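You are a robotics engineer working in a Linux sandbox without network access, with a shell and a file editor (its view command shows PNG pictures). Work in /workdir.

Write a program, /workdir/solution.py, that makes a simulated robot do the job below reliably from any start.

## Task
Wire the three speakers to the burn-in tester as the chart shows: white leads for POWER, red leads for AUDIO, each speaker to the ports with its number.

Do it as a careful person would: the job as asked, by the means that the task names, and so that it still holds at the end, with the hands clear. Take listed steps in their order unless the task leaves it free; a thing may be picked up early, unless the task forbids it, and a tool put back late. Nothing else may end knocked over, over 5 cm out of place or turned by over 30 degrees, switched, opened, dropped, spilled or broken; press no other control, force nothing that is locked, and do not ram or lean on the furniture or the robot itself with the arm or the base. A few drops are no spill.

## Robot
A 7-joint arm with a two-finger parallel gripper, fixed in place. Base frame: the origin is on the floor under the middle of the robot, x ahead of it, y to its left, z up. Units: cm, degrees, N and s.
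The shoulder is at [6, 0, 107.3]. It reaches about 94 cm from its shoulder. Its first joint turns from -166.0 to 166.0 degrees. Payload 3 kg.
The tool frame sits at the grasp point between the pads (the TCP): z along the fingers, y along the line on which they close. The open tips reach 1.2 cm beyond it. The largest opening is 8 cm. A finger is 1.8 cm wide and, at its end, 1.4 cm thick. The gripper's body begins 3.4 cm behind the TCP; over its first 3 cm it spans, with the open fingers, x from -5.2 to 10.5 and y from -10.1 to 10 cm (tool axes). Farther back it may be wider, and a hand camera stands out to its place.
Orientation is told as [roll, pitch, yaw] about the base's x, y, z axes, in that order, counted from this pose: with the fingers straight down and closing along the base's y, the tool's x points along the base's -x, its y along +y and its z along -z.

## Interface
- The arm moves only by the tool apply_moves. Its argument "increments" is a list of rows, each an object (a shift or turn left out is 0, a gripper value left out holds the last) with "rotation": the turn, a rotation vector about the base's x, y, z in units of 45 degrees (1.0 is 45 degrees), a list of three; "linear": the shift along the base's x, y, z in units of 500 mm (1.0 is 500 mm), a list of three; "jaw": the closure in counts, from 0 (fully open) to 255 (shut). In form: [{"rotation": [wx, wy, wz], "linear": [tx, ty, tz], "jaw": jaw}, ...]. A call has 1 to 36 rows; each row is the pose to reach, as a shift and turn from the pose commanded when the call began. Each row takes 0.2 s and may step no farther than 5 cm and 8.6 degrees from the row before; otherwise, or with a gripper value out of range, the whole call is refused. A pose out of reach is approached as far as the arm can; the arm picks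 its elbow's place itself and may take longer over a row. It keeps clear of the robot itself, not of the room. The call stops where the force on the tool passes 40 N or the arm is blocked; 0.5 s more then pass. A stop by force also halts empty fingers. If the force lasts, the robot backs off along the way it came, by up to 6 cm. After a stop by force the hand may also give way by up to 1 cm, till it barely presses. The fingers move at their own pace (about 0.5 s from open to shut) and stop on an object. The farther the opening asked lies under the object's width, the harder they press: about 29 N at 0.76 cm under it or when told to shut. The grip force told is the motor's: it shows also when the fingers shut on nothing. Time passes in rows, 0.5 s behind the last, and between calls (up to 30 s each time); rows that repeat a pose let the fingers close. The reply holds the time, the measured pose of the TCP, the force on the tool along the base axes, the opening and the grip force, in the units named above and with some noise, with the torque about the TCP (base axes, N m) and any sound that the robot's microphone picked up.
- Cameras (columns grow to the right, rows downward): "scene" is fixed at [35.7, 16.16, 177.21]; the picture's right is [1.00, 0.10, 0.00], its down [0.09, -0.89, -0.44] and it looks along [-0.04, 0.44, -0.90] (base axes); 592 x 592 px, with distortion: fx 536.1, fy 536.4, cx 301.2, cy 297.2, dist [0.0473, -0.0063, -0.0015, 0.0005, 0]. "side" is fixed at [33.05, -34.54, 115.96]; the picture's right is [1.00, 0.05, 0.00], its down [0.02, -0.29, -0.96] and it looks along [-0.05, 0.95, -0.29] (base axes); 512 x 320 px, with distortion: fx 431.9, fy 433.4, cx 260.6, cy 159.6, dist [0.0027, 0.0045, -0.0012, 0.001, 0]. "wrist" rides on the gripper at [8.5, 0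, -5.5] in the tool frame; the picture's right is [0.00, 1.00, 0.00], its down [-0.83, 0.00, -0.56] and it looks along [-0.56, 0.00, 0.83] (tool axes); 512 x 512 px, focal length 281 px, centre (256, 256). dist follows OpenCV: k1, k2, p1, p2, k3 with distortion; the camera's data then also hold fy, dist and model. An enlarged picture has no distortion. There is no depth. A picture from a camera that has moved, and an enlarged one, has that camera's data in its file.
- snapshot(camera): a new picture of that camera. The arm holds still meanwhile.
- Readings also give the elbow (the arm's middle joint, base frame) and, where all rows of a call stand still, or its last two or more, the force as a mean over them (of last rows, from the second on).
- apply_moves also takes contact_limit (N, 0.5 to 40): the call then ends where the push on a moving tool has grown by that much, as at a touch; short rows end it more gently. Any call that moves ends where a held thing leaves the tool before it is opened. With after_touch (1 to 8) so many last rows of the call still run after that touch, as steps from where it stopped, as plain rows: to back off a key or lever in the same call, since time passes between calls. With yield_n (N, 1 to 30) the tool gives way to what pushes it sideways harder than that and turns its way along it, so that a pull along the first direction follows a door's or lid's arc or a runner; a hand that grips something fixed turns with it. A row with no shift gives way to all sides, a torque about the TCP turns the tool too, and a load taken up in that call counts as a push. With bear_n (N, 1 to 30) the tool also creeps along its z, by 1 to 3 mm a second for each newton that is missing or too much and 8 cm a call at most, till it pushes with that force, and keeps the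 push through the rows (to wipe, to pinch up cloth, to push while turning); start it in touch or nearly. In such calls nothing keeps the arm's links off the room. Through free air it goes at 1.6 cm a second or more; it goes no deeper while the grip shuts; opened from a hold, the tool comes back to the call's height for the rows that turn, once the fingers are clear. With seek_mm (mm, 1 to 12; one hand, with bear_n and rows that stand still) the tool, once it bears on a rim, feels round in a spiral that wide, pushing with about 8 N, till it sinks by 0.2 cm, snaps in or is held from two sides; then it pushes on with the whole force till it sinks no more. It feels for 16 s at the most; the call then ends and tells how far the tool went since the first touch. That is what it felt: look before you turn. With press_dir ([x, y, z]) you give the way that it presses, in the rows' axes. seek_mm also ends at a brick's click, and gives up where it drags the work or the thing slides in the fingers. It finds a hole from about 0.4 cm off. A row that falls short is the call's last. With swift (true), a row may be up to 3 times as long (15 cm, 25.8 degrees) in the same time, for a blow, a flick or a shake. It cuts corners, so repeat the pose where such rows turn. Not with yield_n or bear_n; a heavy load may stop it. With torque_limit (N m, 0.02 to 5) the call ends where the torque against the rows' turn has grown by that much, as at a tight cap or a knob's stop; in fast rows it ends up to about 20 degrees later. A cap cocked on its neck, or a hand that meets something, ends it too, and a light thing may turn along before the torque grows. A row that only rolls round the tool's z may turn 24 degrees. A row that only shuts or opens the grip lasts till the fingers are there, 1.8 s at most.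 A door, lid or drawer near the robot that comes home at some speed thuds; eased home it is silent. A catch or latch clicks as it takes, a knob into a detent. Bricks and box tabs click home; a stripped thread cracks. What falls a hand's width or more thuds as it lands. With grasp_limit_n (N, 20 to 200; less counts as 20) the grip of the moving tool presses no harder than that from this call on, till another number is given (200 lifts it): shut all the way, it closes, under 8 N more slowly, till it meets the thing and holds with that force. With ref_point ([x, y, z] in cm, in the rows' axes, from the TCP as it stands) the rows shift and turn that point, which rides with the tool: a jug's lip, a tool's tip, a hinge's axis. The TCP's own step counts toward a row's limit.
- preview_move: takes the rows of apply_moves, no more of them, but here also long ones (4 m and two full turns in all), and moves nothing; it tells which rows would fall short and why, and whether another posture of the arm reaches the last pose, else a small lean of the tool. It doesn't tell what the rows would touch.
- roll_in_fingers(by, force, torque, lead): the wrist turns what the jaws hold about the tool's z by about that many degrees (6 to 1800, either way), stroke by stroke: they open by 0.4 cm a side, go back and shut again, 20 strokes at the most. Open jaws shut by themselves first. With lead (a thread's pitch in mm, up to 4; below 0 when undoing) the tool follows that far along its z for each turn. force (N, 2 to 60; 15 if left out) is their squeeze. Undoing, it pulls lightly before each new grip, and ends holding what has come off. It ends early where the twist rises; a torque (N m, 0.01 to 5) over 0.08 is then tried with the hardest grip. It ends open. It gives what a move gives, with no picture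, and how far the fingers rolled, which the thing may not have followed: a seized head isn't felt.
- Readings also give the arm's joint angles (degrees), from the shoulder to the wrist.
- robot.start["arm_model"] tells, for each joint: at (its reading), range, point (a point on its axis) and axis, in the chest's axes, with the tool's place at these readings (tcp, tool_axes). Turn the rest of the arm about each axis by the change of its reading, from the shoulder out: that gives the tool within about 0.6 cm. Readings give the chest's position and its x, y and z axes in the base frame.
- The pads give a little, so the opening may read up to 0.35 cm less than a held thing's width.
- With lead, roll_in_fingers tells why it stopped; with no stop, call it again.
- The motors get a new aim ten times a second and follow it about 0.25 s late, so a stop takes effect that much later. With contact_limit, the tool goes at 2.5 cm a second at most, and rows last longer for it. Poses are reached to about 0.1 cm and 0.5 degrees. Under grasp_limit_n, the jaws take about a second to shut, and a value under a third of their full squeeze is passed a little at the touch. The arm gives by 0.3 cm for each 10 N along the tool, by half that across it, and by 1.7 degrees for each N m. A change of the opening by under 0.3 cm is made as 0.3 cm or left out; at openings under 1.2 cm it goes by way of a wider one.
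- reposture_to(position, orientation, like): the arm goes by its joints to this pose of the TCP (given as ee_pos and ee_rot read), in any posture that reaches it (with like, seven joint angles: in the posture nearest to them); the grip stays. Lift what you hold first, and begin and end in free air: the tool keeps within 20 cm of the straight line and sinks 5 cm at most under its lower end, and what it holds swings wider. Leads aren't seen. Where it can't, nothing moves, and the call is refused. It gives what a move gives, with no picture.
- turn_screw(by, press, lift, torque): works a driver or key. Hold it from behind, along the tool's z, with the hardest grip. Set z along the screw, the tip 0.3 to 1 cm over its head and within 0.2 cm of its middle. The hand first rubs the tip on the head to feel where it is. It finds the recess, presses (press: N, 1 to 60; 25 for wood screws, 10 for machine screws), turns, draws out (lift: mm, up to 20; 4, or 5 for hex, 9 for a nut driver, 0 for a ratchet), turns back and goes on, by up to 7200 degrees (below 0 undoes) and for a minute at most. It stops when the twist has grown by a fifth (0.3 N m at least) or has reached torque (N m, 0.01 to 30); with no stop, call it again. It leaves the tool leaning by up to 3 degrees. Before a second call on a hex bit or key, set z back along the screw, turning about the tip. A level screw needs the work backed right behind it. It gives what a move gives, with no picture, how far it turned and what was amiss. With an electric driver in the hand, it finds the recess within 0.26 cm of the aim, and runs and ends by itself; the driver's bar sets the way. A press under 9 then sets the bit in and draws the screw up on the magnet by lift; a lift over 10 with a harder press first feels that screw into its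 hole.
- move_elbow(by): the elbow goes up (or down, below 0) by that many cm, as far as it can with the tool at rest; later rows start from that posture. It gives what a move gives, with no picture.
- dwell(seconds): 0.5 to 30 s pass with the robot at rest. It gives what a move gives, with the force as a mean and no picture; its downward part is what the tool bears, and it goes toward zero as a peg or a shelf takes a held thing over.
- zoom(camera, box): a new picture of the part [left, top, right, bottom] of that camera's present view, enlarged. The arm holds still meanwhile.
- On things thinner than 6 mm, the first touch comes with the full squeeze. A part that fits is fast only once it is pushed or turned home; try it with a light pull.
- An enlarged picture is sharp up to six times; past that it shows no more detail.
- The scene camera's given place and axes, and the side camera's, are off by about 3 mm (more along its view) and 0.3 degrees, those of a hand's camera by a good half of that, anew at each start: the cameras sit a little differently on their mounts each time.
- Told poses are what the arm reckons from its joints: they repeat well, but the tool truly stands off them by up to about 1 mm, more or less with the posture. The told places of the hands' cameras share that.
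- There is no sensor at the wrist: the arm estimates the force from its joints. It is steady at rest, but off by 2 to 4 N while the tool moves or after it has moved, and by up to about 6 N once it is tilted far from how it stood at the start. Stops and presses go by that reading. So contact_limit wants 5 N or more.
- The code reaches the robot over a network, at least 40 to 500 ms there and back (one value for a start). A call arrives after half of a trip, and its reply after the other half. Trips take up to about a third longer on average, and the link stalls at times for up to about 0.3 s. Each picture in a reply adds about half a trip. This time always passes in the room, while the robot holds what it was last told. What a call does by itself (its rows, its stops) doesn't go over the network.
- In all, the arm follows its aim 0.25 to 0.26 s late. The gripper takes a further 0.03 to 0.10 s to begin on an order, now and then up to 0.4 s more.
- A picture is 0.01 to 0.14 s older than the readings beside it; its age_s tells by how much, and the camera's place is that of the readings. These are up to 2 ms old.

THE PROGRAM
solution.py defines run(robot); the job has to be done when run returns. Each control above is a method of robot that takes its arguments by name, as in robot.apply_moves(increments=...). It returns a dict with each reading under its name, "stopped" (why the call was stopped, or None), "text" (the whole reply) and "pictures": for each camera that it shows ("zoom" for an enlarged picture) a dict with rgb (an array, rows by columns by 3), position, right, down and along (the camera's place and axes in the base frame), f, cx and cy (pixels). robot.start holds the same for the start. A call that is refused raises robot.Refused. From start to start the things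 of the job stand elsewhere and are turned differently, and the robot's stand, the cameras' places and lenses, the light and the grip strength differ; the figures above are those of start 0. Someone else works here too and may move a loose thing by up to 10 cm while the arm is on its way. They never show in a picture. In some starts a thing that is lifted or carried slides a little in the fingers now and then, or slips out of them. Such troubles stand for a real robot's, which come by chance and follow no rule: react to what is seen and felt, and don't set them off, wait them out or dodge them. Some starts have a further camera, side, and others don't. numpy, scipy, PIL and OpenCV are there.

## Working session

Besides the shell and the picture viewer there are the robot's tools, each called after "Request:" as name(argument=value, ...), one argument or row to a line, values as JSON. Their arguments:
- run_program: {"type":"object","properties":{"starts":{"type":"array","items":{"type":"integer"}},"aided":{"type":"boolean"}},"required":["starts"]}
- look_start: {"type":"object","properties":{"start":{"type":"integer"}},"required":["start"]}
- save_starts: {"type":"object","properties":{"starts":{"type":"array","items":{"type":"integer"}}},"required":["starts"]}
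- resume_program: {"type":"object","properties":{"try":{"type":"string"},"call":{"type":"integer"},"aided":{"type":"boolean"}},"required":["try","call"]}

Start 0 reads:
time_s: 0.0
ee_pos: [40.67, 13.84, 116.05]
ee_rot: [0.0, 0.0, 0.0]
force: [0.1, 0.0, 0.0]
wrist_torque: [-0.01, 0.01, -0.01]
grip_width: 8.0
grasp_force: 0.0
joint angles: [18.7, -33.8, 2.5, 137.9, 1.4, 75.9, 20.4]
elbow: [-4.3, -3.11, 138.11]
chest position: [-0.0, -0.01, 107.3]
chest axes: [[1.0, 0.0, 0.0], [0.0, 1.0, 0.0], [0.0, 0.0, 1.0]]
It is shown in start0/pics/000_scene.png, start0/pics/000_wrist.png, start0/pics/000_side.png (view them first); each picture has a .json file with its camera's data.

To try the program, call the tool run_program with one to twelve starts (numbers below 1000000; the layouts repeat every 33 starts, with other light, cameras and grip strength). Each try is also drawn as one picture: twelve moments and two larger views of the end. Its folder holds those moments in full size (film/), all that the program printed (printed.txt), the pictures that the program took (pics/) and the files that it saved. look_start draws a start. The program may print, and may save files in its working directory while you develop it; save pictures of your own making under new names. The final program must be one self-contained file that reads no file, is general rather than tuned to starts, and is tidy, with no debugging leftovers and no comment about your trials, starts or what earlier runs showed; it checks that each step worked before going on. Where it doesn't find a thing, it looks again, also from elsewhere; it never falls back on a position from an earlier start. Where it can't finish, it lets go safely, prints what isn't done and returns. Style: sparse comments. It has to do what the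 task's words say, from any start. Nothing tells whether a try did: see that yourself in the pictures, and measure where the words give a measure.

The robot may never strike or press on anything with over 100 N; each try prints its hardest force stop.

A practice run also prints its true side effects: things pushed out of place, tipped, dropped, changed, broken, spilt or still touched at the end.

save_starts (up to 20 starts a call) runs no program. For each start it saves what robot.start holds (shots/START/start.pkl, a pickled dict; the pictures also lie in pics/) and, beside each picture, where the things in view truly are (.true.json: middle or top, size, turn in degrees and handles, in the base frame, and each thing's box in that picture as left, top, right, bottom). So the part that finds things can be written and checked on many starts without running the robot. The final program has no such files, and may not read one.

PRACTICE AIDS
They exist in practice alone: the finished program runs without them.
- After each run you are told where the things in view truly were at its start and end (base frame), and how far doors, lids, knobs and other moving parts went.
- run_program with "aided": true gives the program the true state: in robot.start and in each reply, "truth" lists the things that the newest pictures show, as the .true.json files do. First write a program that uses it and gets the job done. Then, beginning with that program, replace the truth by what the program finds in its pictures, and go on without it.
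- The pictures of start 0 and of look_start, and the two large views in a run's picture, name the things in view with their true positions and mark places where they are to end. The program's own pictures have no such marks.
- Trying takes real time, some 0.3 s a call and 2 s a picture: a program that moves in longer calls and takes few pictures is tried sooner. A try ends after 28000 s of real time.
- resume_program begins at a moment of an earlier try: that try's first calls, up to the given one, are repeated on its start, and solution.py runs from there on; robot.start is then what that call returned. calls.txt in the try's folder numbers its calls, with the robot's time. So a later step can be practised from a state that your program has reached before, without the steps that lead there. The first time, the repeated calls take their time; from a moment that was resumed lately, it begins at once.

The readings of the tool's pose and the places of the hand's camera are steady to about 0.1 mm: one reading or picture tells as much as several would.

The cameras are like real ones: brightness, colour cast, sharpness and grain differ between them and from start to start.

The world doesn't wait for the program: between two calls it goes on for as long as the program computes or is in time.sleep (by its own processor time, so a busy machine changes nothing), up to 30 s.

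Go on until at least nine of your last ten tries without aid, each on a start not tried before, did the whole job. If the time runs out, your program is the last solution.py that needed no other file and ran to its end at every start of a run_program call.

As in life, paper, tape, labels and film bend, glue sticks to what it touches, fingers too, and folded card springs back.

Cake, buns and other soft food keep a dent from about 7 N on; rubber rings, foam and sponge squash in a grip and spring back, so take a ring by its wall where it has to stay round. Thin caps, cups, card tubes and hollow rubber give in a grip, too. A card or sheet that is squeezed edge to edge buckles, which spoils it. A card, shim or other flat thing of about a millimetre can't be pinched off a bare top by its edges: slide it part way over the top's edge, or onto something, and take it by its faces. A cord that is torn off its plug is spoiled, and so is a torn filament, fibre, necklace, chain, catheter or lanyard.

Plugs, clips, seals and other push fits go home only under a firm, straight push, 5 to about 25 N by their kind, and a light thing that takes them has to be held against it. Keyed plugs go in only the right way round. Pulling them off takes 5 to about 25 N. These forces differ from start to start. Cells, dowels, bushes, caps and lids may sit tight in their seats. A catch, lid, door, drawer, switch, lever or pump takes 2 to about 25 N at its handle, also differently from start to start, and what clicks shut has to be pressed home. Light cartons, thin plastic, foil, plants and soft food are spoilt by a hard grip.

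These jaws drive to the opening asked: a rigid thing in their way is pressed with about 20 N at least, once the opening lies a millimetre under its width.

```bash
cd /workdir; ls -laR . | head -50; cat start0/pics/*.json; nproc; free -g; python3 -c "import cv2, numpy, scipy; print(cv2.__version__, numpy.__version__, scipy.__version__)"; pip list 2>/dev/null
```

```text
.:
total 16
drwxr-xr-x  4 agent agent 4096 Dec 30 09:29 .
drwxr-xr-x 22 root  root  4096 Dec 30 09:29 ..
drwxr-xr-x  2 agent agent 4096 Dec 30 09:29 pics
drwxr-xr-x  3 agent agent 4096 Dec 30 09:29 start0

./pics:
total 8
drwxr-xr-x 2 agent agent 4096 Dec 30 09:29 .
drwxr-xr-x 4 agent agent 4096 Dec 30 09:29 ..

./start0:
total 12
drwxr-xr-x 3 agent agent 4096 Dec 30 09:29 .
drwxr-xr-x 4 agent agent 4096 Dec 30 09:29 ..
drwxr-xr-x 2 agent agent 4096 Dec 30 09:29 pics

./start0/pics:
total 1180
drwxr-xr-x 2 agent agent   4096 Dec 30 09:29 .
drwxr-xr-x 3 agent agent   4096 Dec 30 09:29 ..
-rw-r--r-- 1 agent agent    270 Jan  1  1970 000_scene.json
-rw-r--r-- 1 agent agent 474131 Jan  1  1970 000_scene.png
-rw-r--r-- 1 agent agent    272 Jan  1  1970 000_side.json
-rw-r--r-- 1 agent agent 268625 Jan  1  1970 000_side.png
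-rw-r--r-- 1 agent agent    191 Jan  1  1970 000_wrist.json
-rw-r--r-- 1 agent agent 439102 Jan  1  1970 000_wrist.png
{"position": [35.7, 16.16, 177.21], "right": [0.9952, 0.0975, 0.0], "down": [0.0875, -0.8932, -0.441], "along": [-0.043, 0.4389, -0.8975], "f": 536.1, "cx": 301.2, "cy": 297.2, "fy": 536.4, "dist": [0.0473, -0.0063, -0.0015, 0.0005, 0], "model": "radial", "age_s": 0.12}{"position": [33.05, -34.54, 115.96], "right": [0.9987, 0.0515, 0.0], "down": [0.0151, -0.2922, -0.9562], "along": [-0.0493, 0.955, -0.2926], "f": 431.9, "cx": 260.6, "cy": 159.6, "fy": 433.4, "dist": [0.0027, 0.0045, -0.0012, 0.001, 0], "model": "radial", "age_s": 0.137}{"position": [32.24, 13.8, 121.61], "right": [-0.0002, 1.0, -0.0014], "down": [0.828, 0.0009, 0.5607], "along": [0.5607, -0.001, -0.828], "f": 280.7, "cx": 256.0, "cy": 256.0, "age_s": 0.135}2
               total        used        free      shared  buff/cache   available
Mem:               3           0           3           0           0           3
Swap:              0           0           0
4.12.0 2.3.5 1.16.1
```

View /workdir/start0/pics/000_scene.png

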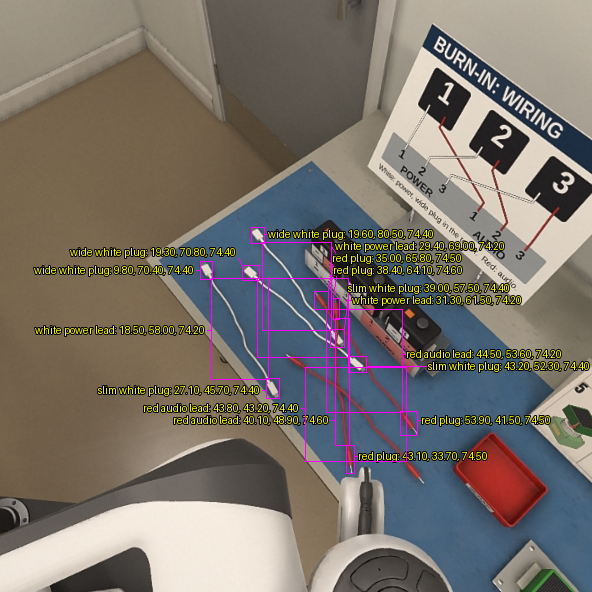

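View /workdir/start0/pics/000_wrist.png

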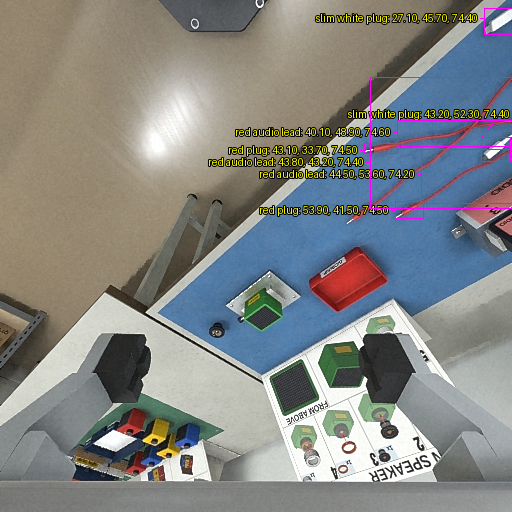

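View /workdir/start0/pics/000_side.png

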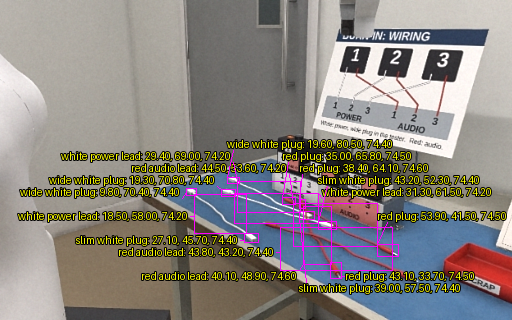

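Request:
save_starts(
  starts=[0,1,2,3,4,5,6,7,8,9,10,11,12,13,14,15,16,17,18,19],
)

```text
shots/0: start.pkl, pics/000_scene.true.json, pics/000_wrist.true.json, pics/000_side.true.json
shots/1: start.pkl, pics/000_scene.true.json, pics/000_wrist.true.json, pics/000_side.true.json
shots/2: start.pkl, pics/000_scene.true.json, pics/000_wrist.true.json, pics/000_side.true.json
shots/3: start.pkl, pics/000_scene.true.json, pics/000_wrist.true.json, pics/000_side.true.json
shots/4: start.pkl, pics/000_scene.true.json, pics/000_wrist.true.json, pics/000_side.true.json
shots/5: start.pkl, pics/000_scene.true.json, pics/000_wrist.true.json, pics/000_side.true.json
shots/6: start.pkl, pics/000_scene.true.json, pics/000_wrist.true.json, pics/000_side.true.json
shots/7: start.pkl, pics/000_scene.true.json, pics/000_wrist.true.json, pics/000_side.true.json
shots/8: start.pkl, pics/000_scene.true.json, pics/000_wrist.true.json, pics/000_side.true.json
shots/9: start.pkl, pics/000_scene.true.json, pics/000_wrist.true.json, pics/000_side.true.json
shots/10: start.pkl, pics/000_scene.true.json, pics/000_wrist.true.json, pics/000_side.true.json
shots/11: start.pkl, pics/000_scene.true.json, pics/000_wrist.true.json, pics/000_side.true.json
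shots/12: start.pkl, pics/000_scene.true.json, pics/000_wrist.true.json, pics/000_side.true.json
shots/13: start.pkl, pics/000_scene.true.json, pics/000_wrist.true.json, pics/000_side.true.json
shots/14: start.pkl, pics/000_scene.true.json, pics/000_wrist.true.json, pics/000_side.true.json
shots/15: start.pkl, pics/000_scene.true.json, pics/000_wrist.true.json, pics/000_side.true.json
shots/16: start.pkl, pics/000_scene.true.json, pics/000_wrist.true.json, pics/000_side.true.json
shots/17: start.pkl, pics/000_scene.true.json, pics/000_wrist.true.json, pics/000_side.true.json
shots/18: start.pkl, pics/000_scene.true.json, pics/000_wrist.true.json, pics/000_side.true.json
shots/19: start.pkl, pics/000_scene.true.json, pics/000_wrist.true.json, pics/000_side.true.json
```

Request:
save_starts(
  starts=[20,21,22,23,24,25,26,27,28,29,30,31,32,33,34,35,36,37,38,39],
)

```text
shots/20: start.pkl, pics/000_scene.true.json, pics/000_wrist.true.json, pics/000_side.true.json
shots/21: start.pkl, pics/000_scene.true.json, pics/000_wrist.true.json, pics/000_side.true.json
shots/22: start.pkl, pics/000_scene.true.json, pics/000_wrist.true.json, pics/000_side.true.json
shots/23: start.pkl, pics/000_scene.true.json, pics/000_wrist.true.json, pics/000_side.true.json
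shots/24: start.pkl, pics/000_scene.true.json, pics/000_wrist.true.json, pics/000_side.true.json
shots/25: start.pkl, pics/000_scene.true.json, pics/000_wrist.true.json, pics/000_side.true.json
shots/26: start.pkl, pics/000_scene.true.json, pics/000_wrist.true.json, pics/000_side.true.json
shots/27: start.pkl, pics/000_scene.true.json, pics/000_wrist.true.json, pics/000_side.true.json
shots/28: start.pkl, pics/000_scene.true.json, pics/000_wrist.true.json, pics/000_side.true.json
shots/29: start.pkl, pics/000_scene.true.json, pics/000_wrist.true.json, pics/000_side.true.json
shots/30: start.pkl, pics/000_scene.true.json, pics/000_wrist.true.json, pics/000_side.true.json
shots/31: start.pkl, pics/000_scene.true.json, pics/000_wrist.true.json, pics/000_side.true.json
shots/32: start.pkl, pics/000_scene.true.json, pics/000_wrist.true.json, pics/000_side.true.json
shots/33: start.pkl, pics/000_scene.true.json, pics/000_wrist.true.json, pics/000_side.true.json
shots/34: start.pkl, pics/000_scene.true.json, pics/000_wrist.true.json, pics/000_side.true.json
shots/35: start.pkl, pics/000_scene.true.json, pics/000_wrist.true.json, pics/000_side.true.json
shots/36: start.pkl, pics/000_scene.true.json, pics/000_wrist.true.json, pics/000_side.true.json
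shots/37: start.pkl, pics/000_scene.true.json, pics/000_wrist.true.json, pics/000_side.true.json
shots/38: start.pkl, pics/000_scene.true.json, pics/000_wrist.true.json, pics/000_side.true.json
shots/39: start.pkl, pics/000_scene.true.json, pics/000_wrist.true.json, pics/000_side.true.json
```

```bash
cd /workdir; ls -R shots/0; cat shots/0/pics/000_scene.true.json; echo; cat shots/0/pics/000_side.true.json; python3 -c "
import pickle
d=pickle.load(open('shots/0/start.pkl','rb'))
for k,v in d.items():
    if k=='pictures':
        for c,p in v.items():
            print(c,{a:(b if a!='rgb' else b.shape) for a,b in p.items()})
    else: print(k,v)
"
```

```text
shots/0:
pics
start.pkl

shots/0/pics:
000_scene.json
000_scene.png
000_scene.true.json
000_side.json
000_side.png
000_side.true.json
000_wrist.json
000_wrist.png
000_wrist.true.json
{"time_s": 0.0, "things": [{"name": "white power lead", "centre": [31.3, 61.5, 74.2], "corners": [[21.0, 69.5, 74.4], [41.7, 53.5, 74.4], [41.7, 53.5, 74.4], [21.0, 69.5, 74.4]], "top_z": 74.4, "box": [257, 278, 348, 357]}, {"name": "wide white plug", "centre": [19.3, 70.8, 74.4], "size": [1.6, 0.9, 4.5], "yaw": 53.0, "tilt": 90, "foot_top_z": [74.0, 74.9], "box": [242, 265, 259, 280]}, {"name": "slim white plug", "centre": [43.2, 52.3, 74.4], "size": [1.2, 0.8, 4.2], "yaw": -128.0, "tilt": 90, "foot_top_z": [74.0, 74.8], "box": [348, 356, 366, 372]}, {"name": "red audio lead", "centre": [40.1, 48.9, 74.6], "corners": [[42.6, 36.0, 74.5], [42.6, 36.0, 74.5], [38.7, 61.8, 74.7], [38.7, 61.8, 74.7]], "top_z": 75.1, "box": [335, 318, 349, 445]}, {"name": "red plug", "centre": [38.4, 64.1, 74.6], "size": [1.0, 1.0, 5.0], "yaw": -169.0, "tilt": 87, "foot_top_z": [73.7, 75.4], "box": [333, 298, 339, 319]}, {"name": "red plug", "centre": [43.1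, 33.7, 74.5], "size": [1.0, 1.0, 5.0], "yaw": 12.0, "tilt": 90, "foot_top_z": [73.8, 75.2], "box": [346, 445, 354, 473]}, {"name": "white power lead", "centre": [18.5, 58.0, 74.2], "corners": [[26.0, 47.3, 74.4], [26.0, 47.3, 74.4], [11.0, 68.8, 74.4], [11.0, 68.8, 74.4]], "top_z": 74.4, "box": [211, 278, 268, 379]}, {"name": "wide white plug", "centre": [9.8, 70.4, 74.4], "size": [1.6, 0.9, 4.5], "yaw": 35.0, "tilt": 90, "foot_top_z": [74.0, 74.9], "box": [200, 261, 212, 279]}, {"name": "slim white plug", "centre": [27.1, 45.7, 74.4], "size": [1.2, 0.8, 4.2], "yaw": -145.0, "tilt": 90, "foot_top_z": [74.0, 74.8], "box": [266, 378, 279, 398]}, {"name": "red audio lead", "centre": [44.5, 53.6, 74.2], "corners": [[52.5, 43.3, 74.5], [52.5, 43.3, 74.5], [36.4, 64.0, 74.5], [36.4, 64.0, 74.5]], "top_z": 74.5, "box": [326, 309, 402, 412]}, {"name": "red plug", "centre": [35.0, 65.8, 74.5], "size": [1.0, 1.0, 5.0], "yaw": 38.0, "tilt": 90, "foot_top_z": [74.0, 75.0], "box": [314, 291, 328, 309]}, {"name": "red plug", "centre": [53.9, 41.5, 74.5], "size": [1.0, 1.0, 5.0], "yaw": -142.0, "tilt": 90, "foot_top_z": [74.0, 75.0], "box": [400, 411, 417, 435]}, {"name": "white power lead", "centre": [29.4, 69.0, 74.2], "corners": [[37.8, 58.9, 74.4], [37.8, 58.9, 74.4], [20.9, 79.0, 74.4], [20.9, 79.0, 74.4]], "top_z": 74.4, "box": [262, 242, 331, 330]}, {"name": "wide white plug", "centre": [19.6, 80.5, 74.4], "size": [1.6, 0.9, 4.5], "yaw": 40.0, "tilt": 90, "foot_top_z": [74.0, 74.9], "box": [251, 227, 264, 243]}, {"name": "slim white plug", "centre": [39.0, 57.5, 74.4], "size": [1.2, 0.8, 4.2], "yaw": -140.0, "tilt": 90, "foot_top_z": [74.0, 74.8], "box": [330, 329, 344, 347]}, {"name": "red audio lead", "centre": [43.8, 43.2, 74.4], "corners": [[33.1, 50.6, 74.5], [53.4, 34.3,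 74.5], [53.4, 34.3, 74.5], [33.1, 50.6, 74.5]], "top_z": 74.6, "box": [305, 367, 406, 461]}]}
{"time_s": 0.0, "things": [{"name": "white power lead", "centre": [31.3, 61.5, 74.2], "corners": [[21.0, 69.5, 74.4], [41.7, 53.5, 74.4], [41.7, 53.5, 74.4], [21.0, 69.5, 74.4]], "top_z": 74.4, "box": [234, 193, 318, 223]}, {"name": "wide white plug", "centre": [19.3, 70.8, 74.4], "size": [1.6, 0.9, 4.5], "yaw": 53.0, "tilt": 90, "foot_top_z": [74.0, 74.9], "box": [221, 189, 235, 196]}, {"name": "slim white plug", "centre": [43.2, 52.3, 74.4], "size": [1.2, 0.8, 4.2], "yaw": -128.0, "tilt": 90, "foot_top_z": [74.0, 74.8], "box": [318, 221, 336, 229]}, {"name": "red audio lead", "centre": [40.1, 48.9, 74.6], "corners": [[42.6, 36.0, 74.5], [42.6, 36.0, 74.5], [38.7, 61.8, 74.7], [38.7, 61.8, 74.7]], "top_z": 75.1, "box": [303, 206, 331, 264]}, {"name": "red plug", "centre": [38.4, 64.1, 74.6], "size": [1.0, 1.0, 5.0], "yaw": -169.0, "tilt": 87, "foot_top_z": [73.7, 75.4], "box": [299, 199, 305, 208]}, {"name": "red plug", "centre": [43.1, 33.7, 74.5], "size": [1.0, 1.0, 5.0], "yaw": 12.0, "tilt": 90, "foot_top_z": [73.8, 75.2], "box": [330, 262, 341, 278]}, {"name": "white power lead", "centre": [18.5, 58.0, 74.2], "corners": [[26.0, 47.3, 74.4], [26.0, 47.3, 74.4], [11.0, 68.8, 74.4], [11.0, 68.8, 74.4]], "top_z": 74.4, "box": [194, 194, 246, 233]}, {"name": "wide white plug", "centre": [9.8, 70.4, 74.4], "size": [1.6, 0.9, 4.5], "yaw": 35.0, "tilt": 90, "foot_top_z": [74.0, 74.9], "box": [186, 188, 196, 195]}, {"name": "slim white plug", "centre": [27.1, 45.7, 74.4], "size": [1.2, 0.8, 4.2], "yaw": -145.0, "tilt": 90, "foot_top_z": [74.0, 74.8], "box": [244, 233, 258, 242]}, {"name": "red audio lead", "centre": [44.5, 53.6, 74.2], "corners": [[52.5, 43.3, 74.5], [52.5, 43.3, 74.5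], [36.4, 64.0, 74.5], [36.4, 64.0, 74.5]], "top_z": 74.5, "box": [293, 203, 377, 246]}, {"name": "red plug", "centre": [35.0, 65.8, 74.5], "size": [1.0, 1.0, 5.0], "yaw": 38.0, "tilt": 90, "foot_top_z": [74.0, 75.0], "box": [282, 197, 295, 204]}, {"name": "red plug", "centre": [53.9, 41.5, 74.5], "size": [1.0, 1.0, 5.0], "yaw": -142.0, "tilt": 90, "foot_top_z": [74.0, 75.0], "box": [377, 244, 398, 256]}, {"name": "white power lead", "centre": [29.4, 69.0, 74.2], "corners": [[37.8, 58.9, 74.4], [37.8, 58.9, 74.4], [20.9, 79.0, 74.4], [20.9, 79.0, 74.4]], "top_z": 74.4, "box": [237, 181, 300, 212]}, {"name": "wide white plug", "centre": [19.6, 80.5, 74.4], "size": [1.6, 0.9, 4.5], "yaw": 40.0, "tilt": 90, "foot_top_z": [74.0, 74.9], "box": [227, 177, 239, 183]}, {"name": "slim white plug", "centre": [39.0, 57.5, 74.4], "size": [1.2, 0.8, 4.2], "yaw": -140.0, "tilt": 90, "foot_top_z": [74.0, 74.8], "box": [299, 211, 314, 219]}, {"name": "red audio lead", "centre": [43.8, 43.2, 74.4], "corners": [[33.1, 50.6, 74.5], [53.4, 34.3, 74.5], [53.4, 34.3, 74.5], [33.1, 50.6, 74.5]], "top_z": 74.6, "box": [280, 227, 392, 270]}]}stopped None
text time_s: 0.0
ee_pos: [40.67, 13.84, 116.05]
ee_rot: [0.0, 0.0, 0.0]
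force: [0.1, 0.0, 0.0]
wrist_torque: [-0.01, 0.01, -0.01]
grip_width: 8.0
grasp_force: 0.0
joint angles: [18.7, -33.8, 2.5, 137.9, 1.4, 75.9, 20.4]
elbow: [-4.3, -3.11, 138.11]
chest position: [-0.0, -0.01, 107.3]
chest axes: [[1.0, 0.0, 0.0], [0.0, 1.0, 0.0], [0.0, 0.0, 1.0]]
time_s 0.0
ee_pos [40.67, 13.84, 116.05]
ee_rot [0.0, 0.0, 0.0]
force [0.1, 0.0, 0.0]
wrist_torque [-0.01, 0.01, -0.01]
grip_width 8.0
grasp_force 0.0
joint angles [18.7, -33.8, 2.5, 137.9, 1.4, 75.9, 20.4]
elbow [-4.3, -3.11, 138.11]
chest position [-0.0, -0.01, 107.3]
chest axes [[1.0, 0.0, 0.0], [0.0, 1.0, 0.0], [0.0, 0.0, 1.0]]
scene {'position': array([ 35.7 ,  16.16, 177.21]), 'right': array([0.9952, 0.0975, 0.    ]), 'down': array([ 0.0875, -0.8932, -0.441 ]), 'along': array([-0.043 ,  0.4389, -0.8975]), 'f': 536.1, 'cx': 301.2, 'cy': 297.2, 'fy': 536.4, 'dist': array([ 0.0473, -0.0063, -0.0015,  0.0005,  0.    ]), 'model': 'radial', 'age_s': 0.12, 'rgb': (592, 592, 3)}
wrist {'position': array([ 32.24,  13.8 , 121.61]), 'right': array([-2.0e-04,  1.0e+00, -1.4e-03]), 'down': array([0.828 , 0.0009, 0.5607]), 'along': array([ 0.5607, -0.001 , -0.828 ]), 'f': 280.7, 'cx': 256.0, 'cy': 256.0, 'age_s': 0.135, 'rgb': (512, 512, 3)}
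side {'position': array([ 33.05, -34.54, 115.96]), 'right': array([0.9987, 0.0515, 0.    ]), 'down': array([ 0.0151, -0.2922, -0.9562]), 'along': array([-0.0493,  0.955 , -0.2926]), 'f': 431.9, 'cx': 260.6, 'cy': 159.6, 'fy': 433.4, 'dist': array([ 0.0027,  0.0045, -0.0012,  0.001 ,  0.    ]), 'model': 'radial', 'age_s': 0.137, 'rgb': (320, 512, 3)}
arm_model {'at': [18.67, -33.81, 2.47, 137.92, 1.4, 75.9, 20.38], 'range': [[-164.0, 164.0], [-99.0, 99.0], [-164.0, 164.0], [6.0, 174.0], [-164.0, 164.0], [-33.0, 179.0], [-209.0, 119.0]], 'point': [[6.0, 0.0, 0.0], [6.0, 0.0, 0.0], [-10.66, -5.63, 26.26], [-4.28, -3.1, 30.84], [32.44, 10.76, 29.47], [32.44, 10.76, 29.47], [40.69, 13.82, 18.76]], 'axis': [[0.0, 0.0, 1.0], [-0.3201, 0.9474, 0.0], [-0.5271, -0.1781, 0.8309], [-0.3538, 0.935, -0.024], [0.9091, 0.3377, -0.2441], [-0.3483, 0.9374, -0.0003], [-0.0003, -0.0004, -1.0]], 'slides': [False, False, False, False, False, False, False], 'tcp': [40.68, 13.82, 8.76], 'tool_axes': [[-1.0, 0.0, 0.0003], [0.0, 1.0, -0.0004], [-0.0003, -0.0004, -1.0]]}
```

```bash
cd /workdir; mkdir -p v; cat > mont.py <<'E'
import sys,cv2,numpy as np
def mont(ims,cols,out,labels=None):
    h=max(i.shape[0] for i in ims); w=max(i.shape[1] for i in ims)
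    rows=(len(ims)+cols-1)//cols
    M=np.zeros((rows*h,cols*w,3),np.uint8)
    for k,i in enumerate(ims):
        r,c=divmod(k,cols); M[r*h:r*h+i.shape[0],c*w:c*w+i.shape[1]]=i
        if labels: cv2.putText(M,str(labels[k]),(c*w+4,r*h+18),0,0.6,(0,255,255),2)
    cv2.imwrite(out,M)
if __name__=='__main__':
    mont([cv2.imread(f) for f in sys.argv[3:]],int(sys.argv[2]),sys.argv[1],[f.split('/')[-1][:-4] for f in sys.argv[3:]])
E
python3 -c "
from mont import *
for a in (0,9,18,27):
    mont([cv2.imread(f'shots/{s}/pics/000_scene.png') for s in range(a,a+9)],3,f'v/sc{a}.png',list(range(a,a+9)))
"
```

```text
(no output)
```

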